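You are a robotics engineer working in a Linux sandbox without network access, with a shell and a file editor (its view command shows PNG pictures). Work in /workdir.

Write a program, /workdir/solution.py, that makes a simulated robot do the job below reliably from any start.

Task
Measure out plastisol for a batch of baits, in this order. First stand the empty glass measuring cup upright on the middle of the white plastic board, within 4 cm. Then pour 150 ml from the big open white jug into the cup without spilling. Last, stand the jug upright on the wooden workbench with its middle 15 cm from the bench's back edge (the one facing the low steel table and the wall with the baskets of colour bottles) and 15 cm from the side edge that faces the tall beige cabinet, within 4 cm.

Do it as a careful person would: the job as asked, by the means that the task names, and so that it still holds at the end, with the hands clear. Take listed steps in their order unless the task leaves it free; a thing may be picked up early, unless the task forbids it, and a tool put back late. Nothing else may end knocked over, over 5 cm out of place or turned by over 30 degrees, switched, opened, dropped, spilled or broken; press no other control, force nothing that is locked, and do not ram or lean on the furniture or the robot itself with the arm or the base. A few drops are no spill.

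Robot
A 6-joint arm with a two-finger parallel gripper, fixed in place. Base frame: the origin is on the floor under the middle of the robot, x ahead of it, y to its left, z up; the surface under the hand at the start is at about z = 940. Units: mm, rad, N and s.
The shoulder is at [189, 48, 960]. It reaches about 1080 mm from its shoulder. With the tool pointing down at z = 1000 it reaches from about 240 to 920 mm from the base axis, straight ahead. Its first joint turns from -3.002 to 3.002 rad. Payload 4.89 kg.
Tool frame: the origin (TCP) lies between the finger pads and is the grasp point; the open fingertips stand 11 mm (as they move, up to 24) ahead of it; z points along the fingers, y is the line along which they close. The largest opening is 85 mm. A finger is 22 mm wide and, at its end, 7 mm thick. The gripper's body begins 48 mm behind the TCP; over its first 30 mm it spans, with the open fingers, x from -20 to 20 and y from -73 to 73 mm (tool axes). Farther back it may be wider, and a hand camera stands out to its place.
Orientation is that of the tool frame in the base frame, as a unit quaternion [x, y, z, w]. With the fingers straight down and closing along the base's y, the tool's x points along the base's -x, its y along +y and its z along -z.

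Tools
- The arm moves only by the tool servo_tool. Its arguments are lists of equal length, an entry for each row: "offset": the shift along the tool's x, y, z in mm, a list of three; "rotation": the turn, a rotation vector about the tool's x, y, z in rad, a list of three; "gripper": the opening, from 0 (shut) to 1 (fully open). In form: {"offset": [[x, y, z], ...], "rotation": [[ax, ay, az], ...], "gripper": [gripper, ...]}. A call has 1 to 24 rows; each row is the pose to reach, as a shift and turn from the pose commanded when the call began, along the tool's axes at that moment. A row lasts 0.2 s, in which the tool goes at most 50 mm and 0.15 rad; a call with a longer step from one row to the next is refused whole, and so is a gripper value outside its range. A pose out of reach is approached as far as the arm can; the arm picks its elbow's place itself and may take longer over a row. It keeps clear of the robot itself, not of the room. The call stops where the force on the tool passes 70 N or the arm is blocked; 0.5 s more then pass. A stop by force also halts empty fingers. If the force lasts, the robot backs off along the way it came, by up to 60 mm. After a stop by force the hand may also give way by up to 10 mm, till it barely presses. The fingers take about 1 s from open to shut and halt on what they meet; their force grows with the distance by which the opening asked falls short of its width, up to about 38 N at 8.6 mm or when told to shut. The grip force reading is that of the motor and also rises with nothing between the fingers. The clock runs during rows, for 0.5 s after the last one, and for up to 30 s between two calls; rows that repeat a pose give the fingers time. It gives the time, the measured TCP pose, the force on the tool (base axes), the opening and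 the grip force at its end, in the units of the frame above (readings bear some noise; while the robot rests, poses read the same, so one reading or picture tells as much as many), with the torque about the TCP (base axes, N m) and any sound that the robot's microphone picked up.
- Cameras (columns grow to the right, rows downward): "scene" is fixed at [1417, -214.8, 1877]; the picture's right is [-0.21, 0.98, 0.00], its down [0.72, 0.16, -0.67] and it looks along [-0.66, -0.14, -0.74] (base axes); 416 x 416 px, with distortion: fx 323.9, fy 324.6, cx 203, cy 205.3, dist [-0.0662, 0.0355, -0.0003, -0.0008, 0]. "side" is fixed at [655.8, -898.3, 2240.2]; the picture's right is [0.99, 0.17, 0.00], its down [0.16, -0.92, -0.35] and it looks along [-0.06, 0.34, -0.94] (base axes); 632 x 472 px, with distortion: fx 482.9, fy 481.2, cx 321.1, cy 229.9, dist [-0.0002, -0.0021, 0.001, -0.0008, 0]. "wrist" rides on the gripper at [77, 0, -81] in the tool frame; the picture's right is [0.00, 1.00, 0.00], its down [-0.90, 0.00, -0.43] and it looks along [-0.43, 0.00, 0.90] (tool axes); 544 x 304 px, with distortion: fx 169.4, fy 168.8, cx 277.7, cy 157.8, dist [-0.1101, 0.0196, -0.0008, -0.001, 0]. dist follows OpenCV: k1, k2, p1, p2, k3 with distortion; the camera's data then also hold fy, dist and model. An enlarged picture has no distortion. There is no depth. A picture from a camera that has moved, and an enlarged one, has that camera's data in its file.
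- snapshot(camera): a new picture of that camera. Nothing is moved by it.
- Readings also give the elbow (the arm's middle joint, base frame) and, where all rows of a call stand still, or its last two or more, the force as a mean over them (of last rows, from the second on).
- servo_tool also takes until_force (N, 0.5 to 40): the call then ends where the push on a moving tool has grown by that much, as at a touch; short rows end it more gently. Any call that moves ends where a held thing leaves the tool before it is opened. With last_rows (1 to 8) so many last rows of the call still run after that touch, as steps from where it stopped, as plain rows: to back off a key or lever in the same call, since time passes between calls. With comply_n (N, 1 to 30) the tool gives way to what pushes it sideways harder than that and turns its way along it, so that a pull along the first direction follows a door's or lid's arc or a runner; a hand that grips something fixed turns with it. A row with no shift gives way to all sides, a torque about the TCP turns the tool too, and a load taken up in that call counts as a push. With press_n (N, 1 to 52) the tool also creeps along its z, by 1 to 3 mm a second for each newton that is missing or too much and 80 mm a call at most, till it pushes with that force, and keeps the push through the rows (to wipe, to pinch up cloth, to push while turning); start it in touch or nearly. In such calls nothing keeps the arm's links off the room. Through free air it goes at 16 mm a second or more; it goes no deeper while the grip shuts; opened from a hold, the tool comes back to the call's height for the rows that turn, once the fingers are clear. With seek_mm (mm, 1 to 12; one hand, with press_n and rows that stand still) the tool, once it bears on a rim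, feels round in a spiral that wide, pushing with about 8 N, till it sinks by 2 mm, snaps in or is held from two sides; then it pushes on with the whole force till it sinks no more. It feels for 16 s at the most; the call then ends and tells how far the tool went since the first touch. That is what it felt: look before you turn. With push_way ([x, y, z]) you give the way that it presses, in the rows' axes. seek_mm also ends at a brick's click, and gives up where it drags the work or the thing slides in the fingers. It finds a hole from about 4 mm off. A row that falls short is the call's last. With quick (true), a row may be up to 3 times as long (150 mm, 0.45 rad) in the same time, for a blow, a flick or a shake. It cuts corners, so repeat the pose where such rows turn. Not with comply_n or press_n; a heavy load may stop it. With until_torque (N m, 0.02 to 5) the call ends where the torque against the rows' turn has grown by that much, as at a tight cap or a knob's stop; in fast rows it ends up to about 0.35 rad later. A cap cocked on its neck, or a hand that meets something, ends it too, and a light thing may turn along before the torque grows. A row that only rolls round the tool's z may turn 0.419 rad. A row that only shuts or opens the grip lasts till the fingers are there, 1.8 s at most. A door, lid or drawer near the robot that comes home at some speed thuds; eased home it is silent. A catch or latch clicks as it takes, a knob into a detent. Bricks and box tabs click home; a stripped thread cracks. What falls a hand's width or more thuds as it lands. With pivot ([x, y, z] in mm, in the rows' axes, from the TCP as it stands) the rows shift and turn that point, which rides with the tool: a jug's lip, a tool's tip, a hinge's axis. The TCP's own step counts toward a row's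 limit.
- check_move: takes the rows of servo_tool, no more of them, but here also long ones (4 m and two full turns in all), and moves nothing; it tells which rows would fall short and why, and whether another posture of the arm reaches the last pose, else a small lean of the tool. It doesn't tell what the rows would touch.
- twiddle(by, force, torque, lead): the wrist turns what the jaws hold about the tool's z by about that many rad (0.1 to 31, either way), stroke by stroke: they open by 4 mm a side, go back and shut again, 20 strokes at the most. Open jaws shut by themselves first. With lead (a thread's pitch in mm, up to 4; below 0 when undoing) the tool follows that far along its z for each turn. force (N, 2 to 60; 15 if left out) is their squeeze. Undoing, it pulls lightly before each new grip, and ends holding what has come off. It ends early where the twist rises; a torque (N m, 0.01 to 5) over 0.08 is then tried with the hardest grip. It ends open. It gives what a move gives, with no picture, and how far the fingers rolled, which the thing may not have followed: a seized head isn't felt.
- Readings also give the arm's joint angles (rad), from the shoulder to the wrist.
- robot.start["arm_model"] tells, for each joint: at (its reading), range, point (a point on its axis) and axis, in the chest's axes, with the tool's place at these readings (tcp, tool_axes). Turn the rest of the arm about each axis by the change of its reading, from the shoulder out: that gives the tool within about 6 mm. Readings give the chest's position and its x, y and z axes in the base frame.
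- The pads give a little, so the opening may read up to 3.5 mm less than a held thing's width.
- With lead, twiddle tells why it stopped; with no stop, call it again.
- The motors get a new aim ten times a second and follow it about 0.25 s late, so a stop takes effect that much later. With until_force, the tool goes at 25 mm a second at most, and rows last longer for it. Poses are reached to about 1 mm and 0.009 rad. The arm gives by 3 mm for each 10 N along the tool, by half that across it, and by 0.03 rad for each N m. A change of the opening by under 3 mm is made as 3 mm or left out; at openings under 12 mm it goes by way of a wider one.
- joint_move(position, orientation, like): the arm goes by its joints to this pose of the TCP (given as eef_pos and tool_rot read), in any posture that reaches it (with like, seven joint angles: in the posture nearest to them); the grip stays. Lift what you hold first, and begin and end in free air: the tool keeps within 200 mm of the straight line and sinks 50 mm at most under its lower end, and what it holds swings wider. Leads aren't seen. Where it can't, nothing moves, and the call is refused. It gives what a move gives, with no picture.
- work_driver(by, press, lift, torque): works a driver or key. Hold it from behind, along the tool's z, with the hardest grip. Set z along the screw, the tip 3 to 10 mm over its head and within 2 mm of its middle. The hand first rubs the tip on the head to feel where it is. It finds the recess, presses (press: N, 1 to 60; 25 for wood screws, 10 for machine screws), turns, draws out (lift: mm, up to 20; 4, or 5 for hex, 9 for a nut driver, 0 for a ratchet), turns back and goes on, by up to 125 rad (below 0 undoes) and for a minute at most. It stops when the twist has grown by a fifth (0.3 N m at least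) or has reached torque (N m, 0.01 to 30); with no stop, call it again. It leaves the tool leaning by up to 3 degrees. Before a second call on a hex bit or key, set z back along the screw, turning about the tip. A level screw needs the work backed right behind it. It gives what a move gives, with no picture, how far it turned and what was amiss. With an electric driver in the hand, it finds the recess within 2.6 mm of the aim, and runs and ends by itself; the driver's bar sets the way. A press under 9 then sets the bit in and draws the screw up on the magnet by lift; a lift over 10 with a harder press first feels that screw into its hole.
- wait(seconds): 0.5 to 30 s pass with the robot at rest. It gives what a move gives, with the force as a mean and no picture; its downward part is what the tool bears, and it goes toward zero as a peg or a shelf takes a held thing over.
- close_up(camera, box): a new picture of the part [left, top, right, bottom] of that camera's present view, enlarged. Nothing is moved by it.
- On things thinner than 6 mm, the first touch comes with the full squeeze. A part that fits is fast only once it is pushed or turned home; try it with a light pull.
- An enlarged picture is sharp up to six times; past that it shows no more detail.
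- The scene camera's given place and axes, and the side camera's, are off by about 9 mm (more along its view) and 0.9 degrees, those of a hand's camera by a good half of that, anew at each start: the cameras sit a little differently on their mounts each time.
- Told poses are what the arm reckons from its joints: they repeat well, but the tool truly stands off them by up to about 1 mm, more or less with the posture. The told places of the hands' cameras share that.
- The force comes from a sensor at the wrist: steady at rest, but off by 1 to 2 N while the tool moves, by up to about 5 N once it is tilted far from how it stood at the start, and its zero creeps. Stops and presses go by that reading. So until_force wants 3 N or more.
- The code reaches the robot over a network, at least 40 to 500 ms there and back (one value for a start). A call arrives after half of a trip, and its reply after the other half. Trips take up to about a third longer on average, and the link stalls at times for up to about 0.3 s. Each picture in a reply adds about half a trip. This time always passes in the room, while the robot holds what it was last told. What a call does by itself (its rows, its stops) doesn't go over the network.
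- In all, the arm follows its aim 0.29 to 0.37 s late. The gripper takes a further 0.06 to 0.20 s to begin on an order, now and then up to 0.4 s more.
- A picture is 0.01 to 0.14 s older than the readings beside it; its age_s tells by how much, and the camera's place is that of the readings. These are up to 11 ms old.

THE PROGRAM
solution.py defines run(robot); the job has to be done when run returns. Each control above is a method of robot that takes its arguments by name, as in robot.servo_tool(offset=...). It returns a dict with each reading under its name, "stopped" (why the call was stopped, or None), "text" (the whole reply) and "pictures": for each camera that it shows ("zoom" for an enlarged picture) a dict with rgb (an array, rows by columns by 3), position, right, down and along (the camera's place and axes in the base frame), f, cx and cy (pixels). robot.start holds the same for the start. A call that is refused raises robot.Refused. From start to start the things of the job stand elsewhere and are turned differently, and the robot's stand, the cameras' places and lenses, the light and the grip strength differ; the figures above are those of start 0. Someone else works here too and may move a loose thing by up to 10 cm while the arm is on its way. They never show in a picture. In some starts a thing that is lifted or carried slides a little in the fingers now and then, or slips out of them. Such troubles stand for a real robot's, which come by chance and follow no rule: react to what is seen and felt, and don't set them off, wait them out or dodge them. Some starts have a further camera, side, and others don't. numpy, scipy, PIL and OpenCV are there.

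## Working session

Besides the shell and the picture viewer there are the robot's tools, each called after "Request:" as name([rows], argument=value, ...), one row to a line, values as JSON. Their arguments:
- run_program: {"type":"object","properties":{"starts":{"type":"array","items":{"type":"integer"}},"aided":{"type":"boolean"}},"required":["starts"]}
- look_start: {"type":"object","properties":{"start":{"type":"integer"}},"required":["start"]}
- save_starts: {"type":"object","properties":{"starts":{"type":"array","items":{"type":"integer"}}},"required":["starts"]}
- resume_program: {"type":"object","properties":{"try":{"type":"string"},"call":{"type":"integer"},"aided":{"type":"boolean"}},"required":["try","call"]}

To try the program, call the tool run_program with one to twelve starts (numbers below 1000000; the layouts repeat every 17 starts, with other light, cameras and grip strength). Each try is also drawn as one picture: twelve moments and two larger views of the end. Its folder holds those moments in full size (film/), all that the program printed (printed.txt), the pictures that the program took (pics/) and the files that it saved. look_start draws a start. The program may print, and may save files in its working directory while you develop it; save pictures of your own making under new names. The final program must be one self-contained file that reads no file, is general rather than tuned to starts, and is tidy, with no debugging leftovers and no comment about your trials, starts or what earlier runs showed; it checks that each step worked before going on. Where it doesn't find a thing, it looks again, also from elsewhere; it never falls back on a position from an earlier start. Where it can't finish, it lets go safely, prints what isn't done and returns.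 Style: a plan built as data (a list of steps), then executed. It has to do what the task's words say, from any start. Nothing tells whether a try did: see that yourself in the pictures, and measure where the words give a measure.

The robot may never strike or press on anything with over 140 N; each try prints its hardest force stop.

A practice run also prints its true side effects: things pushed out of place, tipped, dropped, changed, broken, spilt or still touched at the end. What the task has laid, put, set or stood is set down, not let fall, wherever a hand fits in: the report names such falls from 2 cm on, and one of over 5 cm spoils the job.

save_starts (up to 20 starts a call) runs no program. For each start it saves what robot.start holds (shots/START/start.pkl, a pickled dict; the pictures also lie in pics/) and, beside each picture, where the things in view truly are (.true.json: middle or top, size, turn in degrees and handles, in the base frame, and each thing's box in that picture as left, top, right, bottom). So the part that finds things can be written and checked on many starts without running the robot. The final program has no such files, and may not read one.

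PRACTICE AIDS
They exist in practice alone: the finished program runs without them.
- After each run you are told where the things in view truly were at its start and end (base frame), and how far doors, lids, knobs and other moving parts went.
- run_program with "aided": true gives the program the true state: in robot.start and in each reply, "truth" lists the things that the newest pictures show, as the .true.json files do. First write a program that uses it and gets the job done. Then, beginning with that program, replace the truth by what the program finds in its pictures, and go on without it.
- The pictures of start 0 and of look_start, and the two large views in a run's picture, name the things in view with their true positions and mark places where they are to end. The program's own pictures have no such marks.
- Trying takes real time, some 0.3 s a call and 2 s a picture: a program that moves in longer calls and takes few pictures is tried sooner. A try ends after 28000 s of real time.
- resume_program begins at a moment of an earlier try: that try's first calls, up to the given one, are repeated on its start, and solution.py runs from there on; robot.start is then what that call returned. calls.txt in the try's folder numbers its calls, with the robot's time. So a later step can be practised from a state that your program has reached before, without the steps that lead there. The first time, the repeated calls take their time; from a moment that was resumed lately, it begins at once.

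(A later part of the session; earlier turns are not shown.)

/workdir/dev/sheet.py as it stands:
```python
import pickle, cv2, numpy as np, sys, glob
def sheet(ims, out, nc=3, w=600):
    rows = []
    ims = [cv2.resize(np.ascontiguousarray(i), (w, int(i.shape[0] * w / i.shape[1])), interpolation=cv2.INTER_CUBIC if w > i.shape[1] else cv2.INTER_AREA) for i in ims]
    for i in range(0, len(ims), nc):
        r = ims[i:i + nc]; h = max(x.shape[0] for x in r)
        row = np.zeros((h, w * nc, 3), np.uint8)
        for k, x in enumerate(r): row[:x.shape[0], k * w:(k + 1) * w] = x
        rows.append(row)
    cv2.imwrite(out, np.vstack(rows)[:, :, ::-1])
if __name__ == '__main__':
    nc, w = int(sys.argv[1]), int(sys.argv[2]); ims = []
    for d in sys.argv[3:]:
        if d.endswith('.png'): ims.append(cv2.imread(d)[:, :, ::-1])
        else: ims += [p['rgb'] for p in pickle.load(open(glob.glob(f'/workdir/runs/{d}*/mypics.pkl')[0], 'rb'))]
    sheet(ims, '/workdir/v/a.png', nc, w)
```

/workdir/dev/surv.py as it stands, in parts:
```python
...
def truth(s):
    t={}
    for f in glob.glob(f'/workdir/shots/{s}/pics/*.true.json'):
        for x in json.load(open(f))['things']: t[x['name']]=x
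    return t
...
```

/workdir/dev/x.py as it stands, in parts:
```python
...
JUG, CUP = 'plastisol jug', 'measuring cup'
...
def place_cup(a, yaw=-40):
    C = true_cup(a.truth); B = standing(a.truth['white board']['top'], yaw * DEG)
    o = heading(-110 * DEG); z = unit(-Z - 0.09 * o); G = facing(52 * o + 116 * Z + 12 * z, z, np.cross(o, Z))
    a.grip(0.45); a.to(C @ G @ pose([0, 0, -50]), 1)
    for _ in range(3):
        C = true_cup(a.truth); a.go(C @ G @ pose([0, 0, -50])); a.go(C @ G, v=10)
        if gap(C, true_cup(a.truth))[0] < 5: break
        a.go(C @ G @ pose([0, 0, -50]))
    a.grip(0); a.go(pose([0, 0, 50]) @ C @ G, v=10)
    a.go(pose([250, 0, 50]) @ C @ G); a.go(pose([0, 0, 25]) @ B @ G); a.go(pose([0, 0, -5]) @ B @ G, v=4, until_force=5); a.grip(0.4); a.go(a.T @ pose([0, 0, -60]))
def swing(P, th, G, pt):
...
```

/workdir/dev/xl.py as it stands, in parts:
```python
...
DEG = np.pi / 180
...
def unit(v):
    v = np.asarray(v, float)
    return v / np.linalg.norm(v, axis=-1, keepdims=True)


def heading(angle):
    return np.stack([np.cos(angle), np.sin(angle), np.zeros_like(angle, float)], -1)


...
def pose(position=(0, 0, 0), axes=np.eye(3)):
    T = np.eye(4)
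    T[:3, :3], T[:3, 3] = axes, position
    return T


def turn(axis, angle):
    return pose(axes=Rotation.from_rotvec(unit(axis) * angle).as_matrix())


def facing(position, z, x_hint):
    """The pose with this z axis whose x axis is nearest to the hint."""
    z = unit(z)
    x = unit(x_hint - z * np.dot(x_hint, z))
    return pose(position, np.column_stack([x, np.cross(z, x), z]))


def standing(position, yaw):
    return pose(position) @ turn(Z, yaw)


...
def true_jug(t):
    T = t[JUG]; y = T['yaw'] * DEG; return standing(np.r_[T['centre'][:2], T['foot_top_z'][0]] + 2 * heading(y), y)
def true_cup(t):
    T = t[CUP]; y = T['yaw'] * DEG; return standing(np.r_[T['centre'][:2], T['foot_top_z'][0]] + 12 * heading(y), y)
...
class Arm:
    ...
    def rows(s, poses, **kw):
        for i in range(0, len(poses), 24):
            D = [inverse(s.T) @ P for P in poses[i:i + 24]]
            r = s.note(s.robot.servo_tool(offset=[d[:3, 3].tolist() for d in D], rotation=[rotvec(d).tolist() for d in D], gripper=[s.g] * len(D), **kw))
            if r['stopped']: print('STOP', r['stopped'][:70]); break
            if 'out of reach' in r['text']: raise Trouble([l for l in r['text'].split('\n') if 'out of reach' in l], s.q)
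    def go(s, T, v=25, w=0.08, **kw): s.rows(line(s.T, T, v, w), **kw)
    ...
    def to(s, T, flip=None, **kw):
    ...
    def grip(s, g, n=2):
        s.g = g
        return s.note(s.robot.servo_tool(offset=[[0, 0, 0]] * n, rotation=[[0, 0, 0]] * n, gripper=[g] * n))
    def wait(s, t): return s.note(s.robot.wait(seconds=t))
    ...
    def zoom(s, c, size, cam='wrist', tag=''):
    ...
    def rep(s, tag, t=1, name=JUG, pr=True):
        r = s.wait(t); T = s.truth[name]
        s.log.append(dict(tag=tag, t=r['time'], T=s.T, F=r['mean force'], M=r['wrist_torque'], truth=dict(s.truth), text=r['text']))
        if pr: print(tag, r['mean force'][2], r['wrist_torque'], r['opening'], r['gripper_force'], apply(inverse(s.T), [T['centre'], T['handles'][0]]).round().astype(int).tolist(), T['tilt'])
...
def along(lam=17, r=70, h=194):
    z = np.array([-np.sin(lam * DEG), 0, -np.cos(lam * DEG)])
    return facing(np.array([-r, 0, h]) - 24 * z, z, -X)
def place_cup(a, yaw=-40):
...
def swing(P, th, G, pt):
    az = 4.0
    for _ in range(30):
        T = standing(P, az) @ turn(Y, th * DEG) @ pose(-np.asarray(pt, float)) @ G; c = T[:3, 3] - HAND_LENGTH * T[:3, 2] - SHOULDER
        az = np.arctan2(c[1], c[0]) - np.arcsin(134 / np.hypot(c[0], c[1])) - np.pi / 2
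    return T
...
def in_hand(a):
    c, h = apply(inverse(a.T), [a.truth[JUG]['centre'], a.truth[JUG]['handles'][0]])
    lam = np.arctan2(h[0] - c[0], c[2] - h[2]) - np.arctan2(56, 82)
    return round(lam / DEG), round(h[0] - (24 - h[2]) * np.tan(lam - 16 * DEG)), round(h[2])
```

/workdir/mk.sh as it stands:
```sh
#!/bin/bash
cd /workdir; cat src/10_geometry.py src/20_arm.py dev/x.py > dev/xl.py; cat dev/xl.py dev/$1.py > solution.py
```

View /workdir/v/a.png

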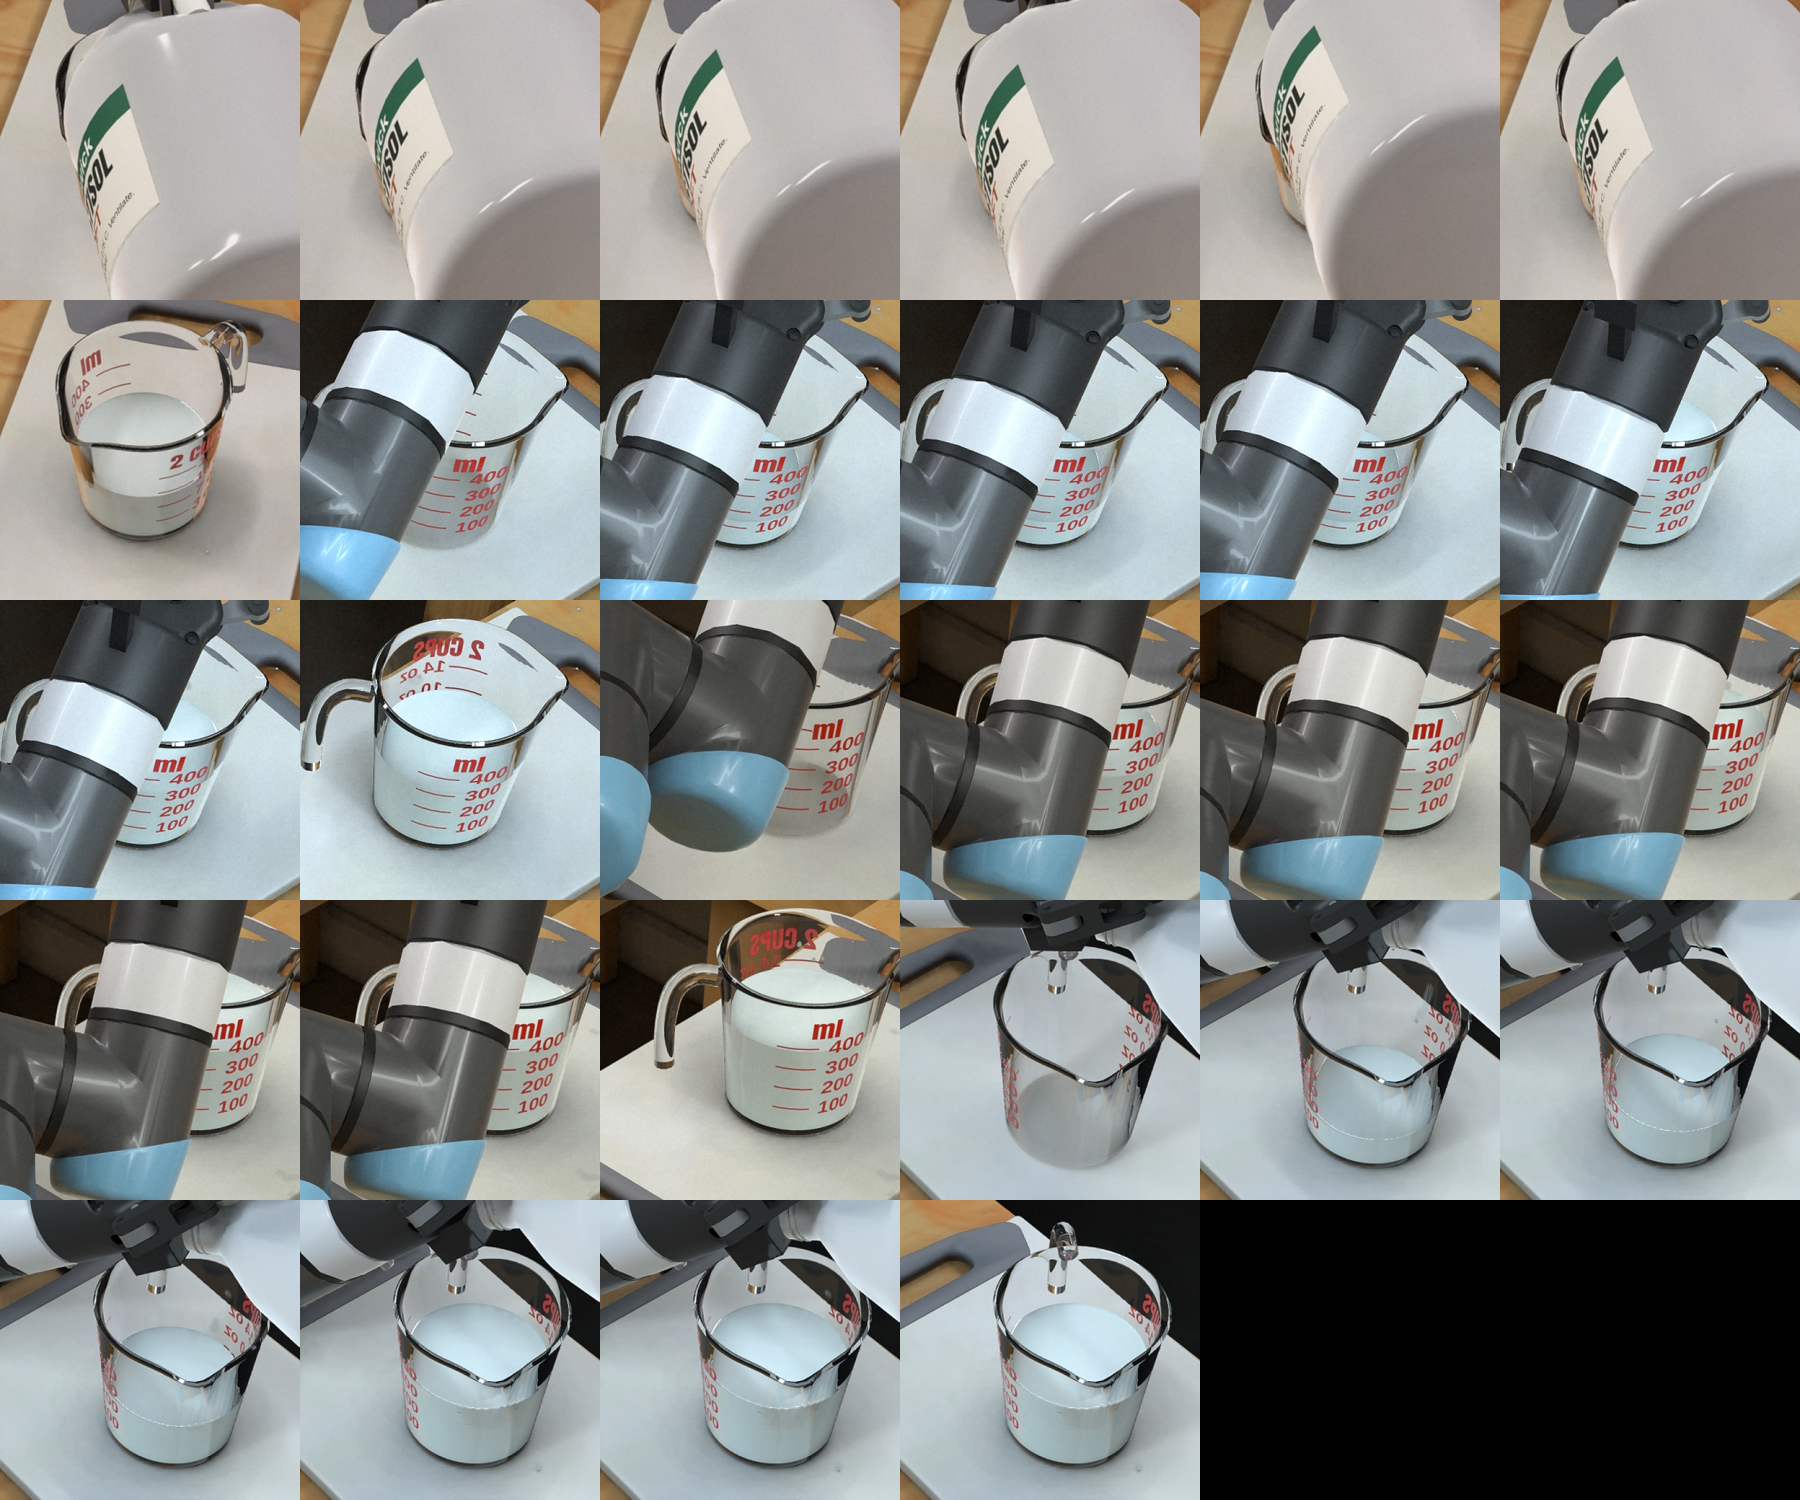

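View /workdir/v/b.png

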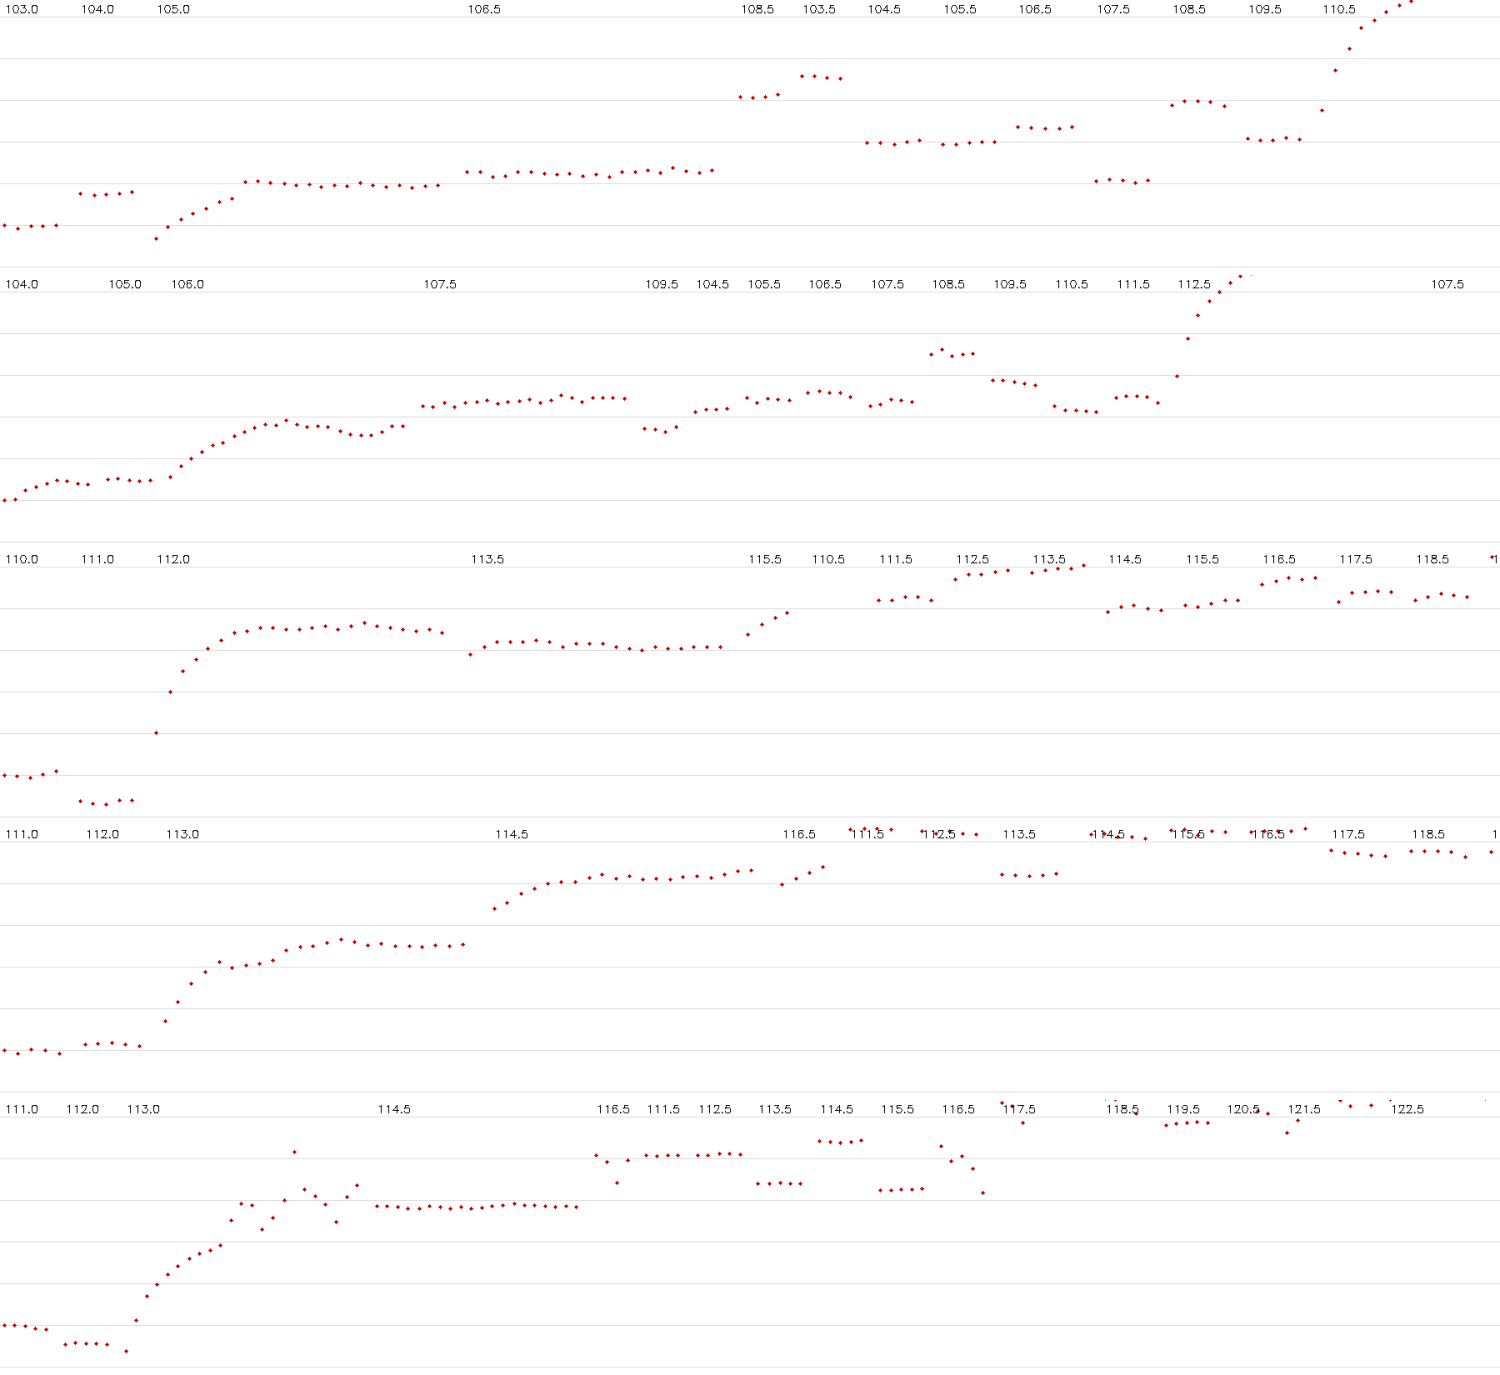

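```bash
cd /workdir; cat > dev/e19.py <<'E'
H, LAM, R = 222, 16, 55
def main(a):
    place_cup(a)
    J = true_jug(a.truth); G = along(LAM, R, H); G0 = along(10, R + 1, H)
    a.grip(0.35); a.to(J @ G0 @ pose([0, 0, -110]), 1); J = true_jug(a.truth); a.go(J @ G0 @ pose([0, 0, -110]))
    a.go(J @ G0, v=10); a.go(J @ G, v=2, w=0.02); a.rep('at'); a.grip(0); a.go(J @ pose([50, 0, 70]) @ G, v=6); a.rep('up')
    b = a.truth['workbench top']['top']; P = [b[0] - 290, b[1] + 240, 1290]
    a.go(swing(P, 10, G, G[:3, 3])); a.rows([swing(P, u, G, G[:3, 3]) for u in range(13, 93, 3)])
    AZ = 205 * DEG; C = true_cup(a.truth)[:3, 3] + 116 * Z
    def lip(th): return standing(C - 10 * heading(AZ) + (42 + max(0, 100 - th) * 3.6 + max(0, th - 110) * 1.7) * Z, AZ) @ turn(Y, th * DEG) @ pose([-18, 0, -288]) @ G
    a.go(pose([0, 0, 60]) @ lip(92), 20, .04); a.go(lip(97), 15, .04); a.rep(97)
    z = dict(offset=[[0, 0, 0]], rotation=[[0, 0, 0]], gripper=[0]); R_ = a.robot
    for n, f in (('check', lambda: R_.check_move(**z)), ('servo', lambda: R_.servo_tool(**z)), ('wait', lambda: R_.wait(seconds=0.5)), ('zoom', lambda: R_.close_up(camera='scene', box=[0, 0, 60, 60]))):
        t0 = a.wait(0.5)['time']; r = f(); f(); t1 = a.wait(0.5)['time']; print(n, round(t1 - t0, 1), list(r)[:20] if n in ('check', 'zoom') else '')
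    for th in range(98, 115):
        a.go(lip(th))
        for k in range(3): a.rep('p%.1f' % th, 0.5, pr=False)
        print(th, round(a.log[-1]['F'][2] - a.log[-3]['F'][2], 2), end='; '); a.zoom(C - 30 * Z, 100, 'scene', th)
    print(in_hand(a))
E
./mk.sh e19
```

```text
(no output)
```

Request:
run_program(starts=[12], aided=true)

```text
start 12: the program ran to its end; ended at 150 s after 130 calls; force stops 0; side effects: jug tipped; cup tipped; spilled 120 ml or g; board was pushed out of place; jug is still touched; something was spilt; picture: runs/033_start12/film.png
truly, at the start (base frame, mm): measuring cup middle [270.0, -450.0, 998.0], turned 0.0 degrees; white board top [680.0, -322.0, 950.0], turned 0.0 degrees; plastisol jug middle [369.0, -292.0, 1084.0], turned -2.0 degrees; workbench top top [670.0, -580.0, 940.0], turned 0.0 degrees
truly, at the end (base frame, mm): measuring cup middle [626.0, -361.0, 1004.0], turned -41.0 degrees; white board top [713.0, -265.0, 950.0], turned -9.0 degrees; plastisol jug middle [761.0, -311.0, 1142.0], turned 26.0 degrees; workbench top top [670.0, -580.0, 940.0], turned 0.0 degrees; plastic board middle [713.0, -265.0, 946.0], turned -9.0 degrees; olive grub middle [674.0, -588.0, 949.0], turned 3.0 degrees; olive grub middle [608.0, -593.0, 949.0], turned 3.0 degrees; olive grub middle [674.0, -607.0, 949.0], turned 0.0 degrees; olive grub middle [606.0, -612.0, 949.0], turned 2.0 degrees; olive grub middle [674.0, -627.0, 949.0], turned 3.0 degrees; olive grub middle [607.0, -632.0, 949.0], turned 4.0 degrees; lime stonefly middle [510.0, -595.0, 948.0]; mould top middle [860.0, -575.0, 963.0], turned -18.0 degrees; olive grub middle [673.0, -647.0, 949.0], turned 1.0 degrees; olive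 grub middle [603.0, -652.0, 949.0], turned 1.0 degrees; grub mould middle [860.0, -575.0, 954.0], turned -18.0 degrees
STOP stopped in row 3: the force on the tool changed by as much as was aske
at 0.49 [-0.01, -0.11, 0.0] 30.4 0.0 [[-72, 0, 84], [4, 0, 20]] 0
up -5.66 [0.07, -0.08, -0.03] 16.8 22.8 [[-44, 0, 108], [4, 0, 20]] 22
97 -5.09 [-0.09, 0.38, 0.14] 16.8 22.8 [[-88, 0, 79], [-5, 1, 25]] 90
check 1.1 ['stopped', 'text', 'every row is in reach', 'truth', 'pictures']
servo 3.0 
wait 3.2 
zoom 1.2 ['stopped', 'text', '6.59 times; it has an f, cx and cy of its own', 'truth', 'pictures']
98 0.02; 99 -0.02; 100 0.03; 101 -0.01; 102 0.0; 103 -0.01; 104 -0.04; 105 -0.01; 106 -0.01; 107 0.05; 108 0.05; 109 -0.03; 110 -0.02; 111 -0.01; 112 0.14; 113 0.21; 114 0.21; (23, -4, 25)
```

```bash
cd /workdir; sed -i 's/^H, LAM, R = .*/H, LAM, R = 208, 16, 61/' dev/e19.py; ./mk.sh e19
```

```text
(no output)
```

Request:
run_program(starts=[12], aided=true)

```text
start 12: the program ran to its end; ended at 160 s after 131 calls; force stops 0; side effects: jug tipped; cup tipped; spilled 214 ml or g; jug is still touched; sheet is still touched; something was spilt; picture: runs/034_start12/film.png
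truly, at the start (base frame, mm): measuring cup middle [270.0, -450.0, 998.0], turned 0.0 degrees; white board top [680.0, -322.0, 950.0], turned 0.0 degrees; plastisol jug middle [369.0, -292.0, 1084.0], turned -2.0 degrees; workbench top top [670.0, -580.0, 940.0], turned 0.0 degrees
truly, at the end (base frame, mm): measuring cup middle [608.0, -529.0, 981.0], turned 85.0 degrees; white board top [684.0, -313.0, 950.0], turned -2.0 degrees; plastisol jug middle [736.0, -431.0, 1172.0], turned 17.0 degrees; workbench top top [670.0, -580.0, 940.0], turned 0.0 degrees; olive grub middle [615.0, -621.0, 949.0], turned 3.0 degrees; olive grub middle [680.0, -616.0, 949.0], turned 3.0 degrees; olive grub middle [613.0, -640.0, 949.0], turned 2.0 degrees; olive grub middle [681.0, -636.0, 949.0], turned 0.0 degrees; plastic board middle [684.0, -313.0, 945.0], turned -2.0 degrees; olive grub middle [614.0, -660.0, 949.0], turned 4.0 degrees; lime stonefly middle [516.0, -619.0, 948.0]; olive grub middle [681.0, -656.0, 949.0], turned 3.0 degrees; olive grub middle [609.0, -680.0, 949.0], turned 0.0 degrees; olive grub middle [679.0, -675.0, 949.0], turned 0.0 degrees; lime stonefly middle [513.0, -649.0, 948.0]; olive grub middle [679.0, -695.0, 949.0], turned 4.0 degrees
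STOP stopped in row 7: the held thing left the tool; the commanded pose is 
at 0.13 [-0.04, -0.11, 0.0] 30.0 0.1 [[-74, 0, 70], [2, 0, 6]] 0
up -5.99 [-0.04, -0.07, 0.01] 16.8 22.8 [[-43, -1, 105], [5, 0, 19]] 21
97 -5.36 [-0.1, 0.29, 0.2] 16.8 22.5 [[-73, 0, 85], [4, 0, 22]] 97
check 1.2 ['stopped', 'text', 'every row is in reach', 'truth', 'pictures']
servo 3.0 
wait 3.2 
zoom 1.2 ['stopped', 'text', '6.59 times; it has an f, cx and cy of its own', 'truth', 'pictures']
98 0.0; 99 -0.01; 100 0.01; 101 0.02; 102 0.05; 103 4.47; 104 -0.08; STOP stopped in row 1: the arm was blocked (forearm on something outside); 
105 0.08; 106 0.27; STOP stopped in row 1: the arm was blocked (forearm on something outside); 
107 0.14; STOP stopped in row 1: the arm was blocked (forearm on something outside); 
108 0.18; STOP stopped in row 1: the arm was blocked (forearm on something outside); 
109 0.1; STOP stopped in row 2: the arm was blocked (forearm on something outside); 
110 0.11; STOP stopped in row 2: the arm was blocked (forearm on something outside); 
111 0.09; STOP stopped in row 2: the arm was blocked (forearm on something outside); 
112 0.12; STOP stopped in row 2: the arm was blocked (hand on something outside); the
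113 -0.02; STOP stopped in row 2: the arm was blocked (hand on something outside); the
114 -0.02; (17, 4, 22)
```

```bash
cd /workdir; python dev/sheet.py 9 220 033_start12 034_start12
```

```text
(no output)
```

View /workdir/v/a.png

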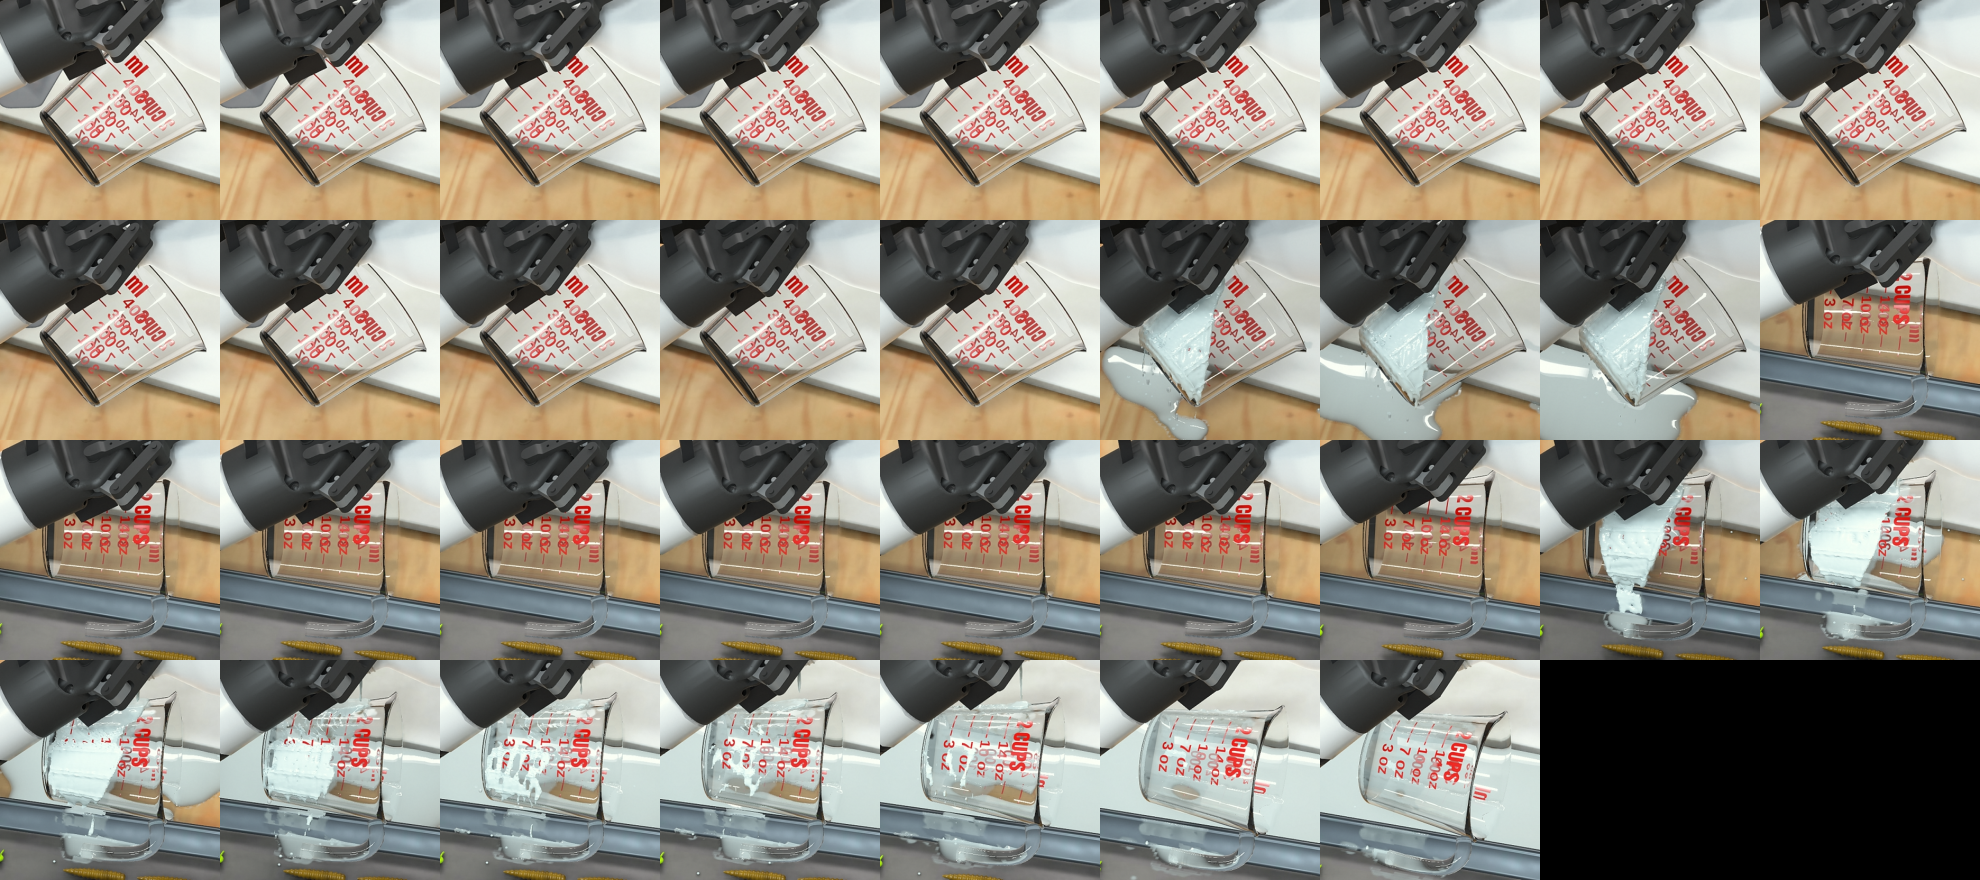

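```bash
cd /workdir; python - <<'E'
s=open('dev/x.py').read()
s=s.replace("o = heading(-110 * DEG); z = unit(-Z - 0.09 * o); G = facing(52 * o + 116 * Z + 12 * z","o = heading(-125 * DEG); z = unit(-Z - 0.09 * o); G = facing(53 * o + 116 * Z + 40 * z")
s=s.replace("pose([0, 0, -50])","pose([0, 0, -85])").replace("a.go(a.T @ pose([0, 0, -60]))","a.go(a.T @ pose([0, 0, -90]), v=10); a.rep('off', name=CUP)")
s=s.replace("a.grip(0); a.go(pose([0, 0, 50]) @ C @ G, v=10)","a.rep('at', name=CUP); a.grip(0); a.rep('shut', name=CUP); a.go(pose([0, 0, 35]) @ C @ G, v=10); a.rep('up', name=CUP)")
s=s.replace("a.go(pose([250, 0, 50]) @ C @ G); a.go(pose([0, 0, 25]) @ B @ G); a.go(pose([0, 0, -5]) @ B @ G, v=4, until_force=5);","a.go(pose([250, 0, 35]) @ C @ G); a.rep('half', name=CUP); a.go(pose([0, 0, 25]) @ B @ G); a.rep('over', name=CUP); a.go(pose([0, 0, -5]) @ B @ G, v=4, until_force=8); a.rep('down', name=CUP);")
open('dev/x.py','w').write(s)
s=open('dev/e19.py').read()
s=s.replace("208, 16, 61","220, 18, 55").replace("range(98, 115)","range(100, 111)").replace("range(3): a.rep","range(6): a.rep").replace("a.log[-3]","a.log[-6]").replace("; a.zoom(C - 30 * Z, 100, 'scene', th)","")
s='\n'.join(l for l in s.split('\n') if 'R_' not in l and 't0 = a.wait' not in l)
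s=s.replace("    place_cup(a)\n","    place_cup(a)\n    if a.truth['white board']['top'][0] < 700: return\n")
s+="    import time; t=time.time(); a.zoom(C - 60 * Z, 100, 'scene'); print(time.time()-t); t=time.time(); a.zoom(C - 60 * Z, 100, 'scene'); print(time.time()-t)\n"
open('dev/e19.py','w').write(s)
E
./mk.sh e19
```

```text
(no output)
```

Request:
run_program(starts=[1,2,12], aided=true)

```text
start 1: the program ran to its end; ended at 158 s after 115 calls; force stops 0; side effects: jug tipped; jug is still touched; picture: runs/035_start1/film.png
truly, at the start (base frame, mm): measuring cup middle [320.0, -500.0, 998.0], turned 0.0 degrees; white board top [730.0, -372.0, 950.0], turned 0.0 degrees; plastisol jug middle [400.0, -326.0, 1084.0], turned -15.0 degrees; workbench top top [720.0, -630.0, 940.0], turned 0.0 degrees
truly, at the end (base frame, mm): measuring cup middle [711.0, -363.0, 1009.0], turned -31.0 degrees; white board top [730.0, -372.0, 950.0], turned 0.0 degrees; plastisol jug middle [849.0, -310.0, 1177.0], turned 26.0 degrees; workbench top top [720.0, -630.0, 940.0], turned 0.0 degrees; plastic board middle [730.0, -372.0, 945.0], turned 0.0 degrees; olive grub middle [724.0, -638.0, 949.0], turned 3.0 degrees; olive grub middle [658.0, -643.0, 949.0], turned 3.0 degrees; mould top middle [910.0, -625.0, 963.0], turned -18.0 degrees; olive grub middle [724.0, -657.0, 949.0], turned 0.0 degrees; grub mould middle [910.0, -625.0, 954.0], turned -18.0 degrees; olive grub middle [656.0, -662.0, 949.0], turned 2.0 degrees; olive grub middle [724.0, -677.0, 949.0], turned 3.0 degrees; olive grub middle [657.0, -682.0, 949.0], turned 4.0 degrees; olive grub middle [723.0, -697.0, 949.0], turned 1.0 degrees; mould top middle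 [1087.0, -457.0, 960.0], turned 12.0 degrees; lime stonefly middle [560.0, -645.0, 948.0]
at 0.16 [0.08, -0.02, -0.01] 38.2 0.1 [[9, 40, 21], [66, 2, 4]] 0
shut 2.99 [0.36, -0.18, -0.16] 5.9 27.3 [[14, 32, 21], [64, -13, 4]] 1
up -6.0 [-0.26, 0.09, -0.02] 5.9 27.2 [[14, 33, 22], [65, -12, 3]] 4
half -5.57 [-0.25, 0.01, -0.02] 5.9 27.8 [[14, 32, 22], [64, -14, 3]] 3
over -5.54 [-0.02, 0.18, -0.01] 5.9 27.4 [[14, 32, 23], [65, -13, 3]] 3
STOP stopped in row 8: the force on the tool changed by as much as was aske
down -3.55 [0.07, -0.01, 0.0] 5.9 27.5 [[14, 32, 22], [64, -13, 3]] 2
off -0.39 [0.08, 0.0, -0.02] 33.9 0.1 [[13, 32, 112], [63, -14, 94]] 0
at 2.37 [-0.28, -0.16, 0.12] 30.0 0.0 [[-74, 1, 81], [4, 0, 19]] 0
up -5.88 [-0.22, -0.13, 0.04] 16.8 28.0 [[-51, 1, 104], [2, 0, 19]] 21
97 -3.8 [-0.25, 1.18, -0.52] 16.8 28.4 [[-77, -1, 81], [2, 0, 20]] 97
100 0.12; 101 -0.04; 102 0.11; 103 0.12; 104 0.05; 105 -0.02; 106 0.01; 107 0.0; 108 -0.1; 109 0.12; 110 1.32; (18, 1, 20)
2.9368245601654053
3.631052017211914

start 2: the program ran to its end; ended at 187 s after 115 calls; force stops 0; side effects: jug tipped; jug is still touched; picture: runs/035_start2/film.png
truly, at the start (base frame, mm): measuring cup middle [370.0, -500.0, 998.0], turned 0.0 degrees; white board top [780.0, -372.0, 950.0], turned 0.0 degrees; plastisol jug middle [387.0, -324.0, 1084.0], turned 7.0 degrees; workbench top top [770.0, -630.0, 940.0], turned 0.0 degrees
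truly, at the end (base frame, mm): measuring cup middle [762.0, -362.0, 1009.0], turned -32.0 degrees; white board top [780.0, -372.0, 950.0], turned 0.0 degrees; plastisol jug middle [899.0, -307.0, 1176.0], turned 26.0 degrees; workbench top top [770.0, -630.0, 940.0], turned 0.0 degrees; plastic board middle [780.0, -372.0, 945.0], turned 0.0 degrees; olive grub middle [774.0, -638.0, 949.0], turned 3.0 degrees; olive grub middle [708.0, -643.0, 949.0], turned 3.0 degrees; mould top middle [960.0, -625.0, 963.0], turned -18.0 degrees; olive grub middle [774.0, -657.0, 949.0], turned 0.0 degrees; grub mould middle [960.0, -625.0, 954.0], turned -18.0 degrees; olive grub middle [706.0, -662.0, 949.0], turned 2.0 degrees; olive grub middle [774.0, -677.0, 949.0], turned 3.0 degrees; olive grub middle [707.0, -682.0, 949.0], turned 4.0 degrees; olive grub middle [773.0, -697.0, 949.0], turned 1.0 degrees; mould top middle [1137.0, -457.0, 960.0], turned 12.0 degrees; lime stonefly middle [610.0, -645.0, 948.0]
at 0.84 [-0.05, 0.0, 0.0] 38.4 0.1 [[10, 41, 22], [66, 3, 5]] 0
shut 3.97 [0.45, -0.24, -0.17] 6.3 23.2 [[14, 33, 24], [65, -12, 5]] 0
up -5.95 [-0.25, 0.08, -0.02] 6.1 22.7 [[14, 33, 25], [65, -12, 6]] 4
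half -5.44 [-0.21, 0.08, -0.02] 6.1 22.8 [[14, 33, 24], [65, -12, 5]] 3
over -5.24 [-0.07, 0.15, 0.0] 6.1 22.6 [[15, 33, 24], [65, -11, 5]] 3
STOP stopped in row 8: the force on the tool changed by as much as was aske
down -1.54 [0.05, -0.12, 0.01] 6.1 22.7 [[14, 33, 23], [65, -13, 5]] 1
off 0.06 [-0.03, -0.02, -0.02] 34.0 0.0 [[14, 32, 113], [63, -13, 95]] 0
at 0.09 [0.05, 0.02, 0.02] 30.0 0.2 [[-74, 1, 81], [5, 0, 20]] 0
up -6.51 [-0.01, 0.09, 0.01] 16.8 22.9 [[-52, 1, 103], [2, 0, 19]] 20
97 -4.68 [-0.61, 0.85, 0.14] 16.8 23.0 [[-75, -1, 82], [3, 0, 20]] 98
100 0.01; 101 0.02; 102 -0.11; 103 -0.04; 104 0.13; 105 0.04; 106 0.04; 107 0.02; 108 -0.05; 109 0.04; 110 -0.03; (18, 2, 20)
3.378375768661499
3.5927276611328125

start 12: the program ran to its end; ended at 34 s after 19 calls; force stops 0; side effects: none; picture: runs/035_start12/film.png
truly, at the start (base frame, mm): measuring cup middle [270.0, -450.0, 998.0], turned 0.0 degrees; white board top [680.0, -322.0, 950.0], turned 0.0 degrees; plastisol jug middle [369.0, -292.0, 1084.0], turned -2.0 degrees; workbench top top [670.0, -580.0, 940.0], turned 0.0 degrees
truly, at the end (base frame, mm): measuring cup middle [662.0, -312.0, 1009.0], turned -32.0 degrees; white board top [680.0, -322.0, 950.0], turned 0.0 degrees; plastisol jug middle [369.0, -292.0, 1084.0], turned -2.0 degrees; workbench top top [670.0, -580.0, 940.0], turned 0.0 degrees; plastic board middle [680.0, -322.0, 945.0], turned 0.0 degrees; olive grub middle [608.0, -593.0, 949.0], turned 3.0 degrees; olive grub middle [674.0, -588.0, 949.0], turned 3.0 degrees; olive grub middle [606.0, -612.0, 949.0], turned 2.0 degrees; olive grub middle [674.0, -607.0, 949.0], turned 0.0 degrees; lime stonefly middle [510.0, -595.0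, 948.0]; olive grub middle [674.0, -627.0, 949.0], turned 3.0 degrees; olive grub middle [607.0, -632.0, 949.0], turned 4.0 degrees; lime stonefly middle [507.0, -626.0, 948.0]; olive grub middle [673.0, -647.0, 949.0], turned 1.0 degrees; olive grub middle [603.0, -652.0, 949.0], turned 1.0 degrees; mould top middle [860.0, -575.0, 963.0], turned -18.0 degrees
at 0.72 [-0.06, 0.07, 0.01] 38.0 0.2 [[9, 41, 21], [66, 3, 4]] 0
shut 3.78 [0.37, -0.19, -0.2] 6.4 22.2 [[14, 32, 22], [65, -13, 3]] 0
up -5.4 [-0.17, 0.22, 0.0] 6.0 22.9 [[14, 32, 23], [64, -12, 3]] 4
half -5.21 [-0.21, 0.16, 0.01] 6.0 22.5 [[14, 33, 23], [64, -13, 4]] 3
over -5.11 [-0.17, 0.33, 0.0] 6.0 22.9 [[14, 33, 22], [64, -12, 3]] 3
STOP stopped in row 8: the force on the tool changed by as much as was aske
down -1.94 [-0.06, -0.06, -0.06] 6.0 23.0 [[14, 32, 22], [64, -13, 3]] 1
off 0.08 [-0.03, -0.02, -0.02] 34.0 0.0 [[14, 33, 112], [64, -14, 93]] 0
```

```bash
cd /workdir; ls -l --time-style=full-iso runs/035*/ | grep -E "start|printed|film.png" | cut -c24-
```

```text
t 1333379 1970-01-01 00:00:00.000000000 +0000 film.png
t     935 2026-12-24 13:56:35.510314305 +0000 printed.txt

t 1188584 1970-01-01 00:00:00.000000000 +0000 film.png
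t     565 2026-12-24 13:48:39.734291560 +0000 printed.txt

t 1316860 1970-01-01 00:00:00.000000000 +0000 film.png
t     935 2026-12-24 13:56:17.902313464 +0000 printed.txt
```

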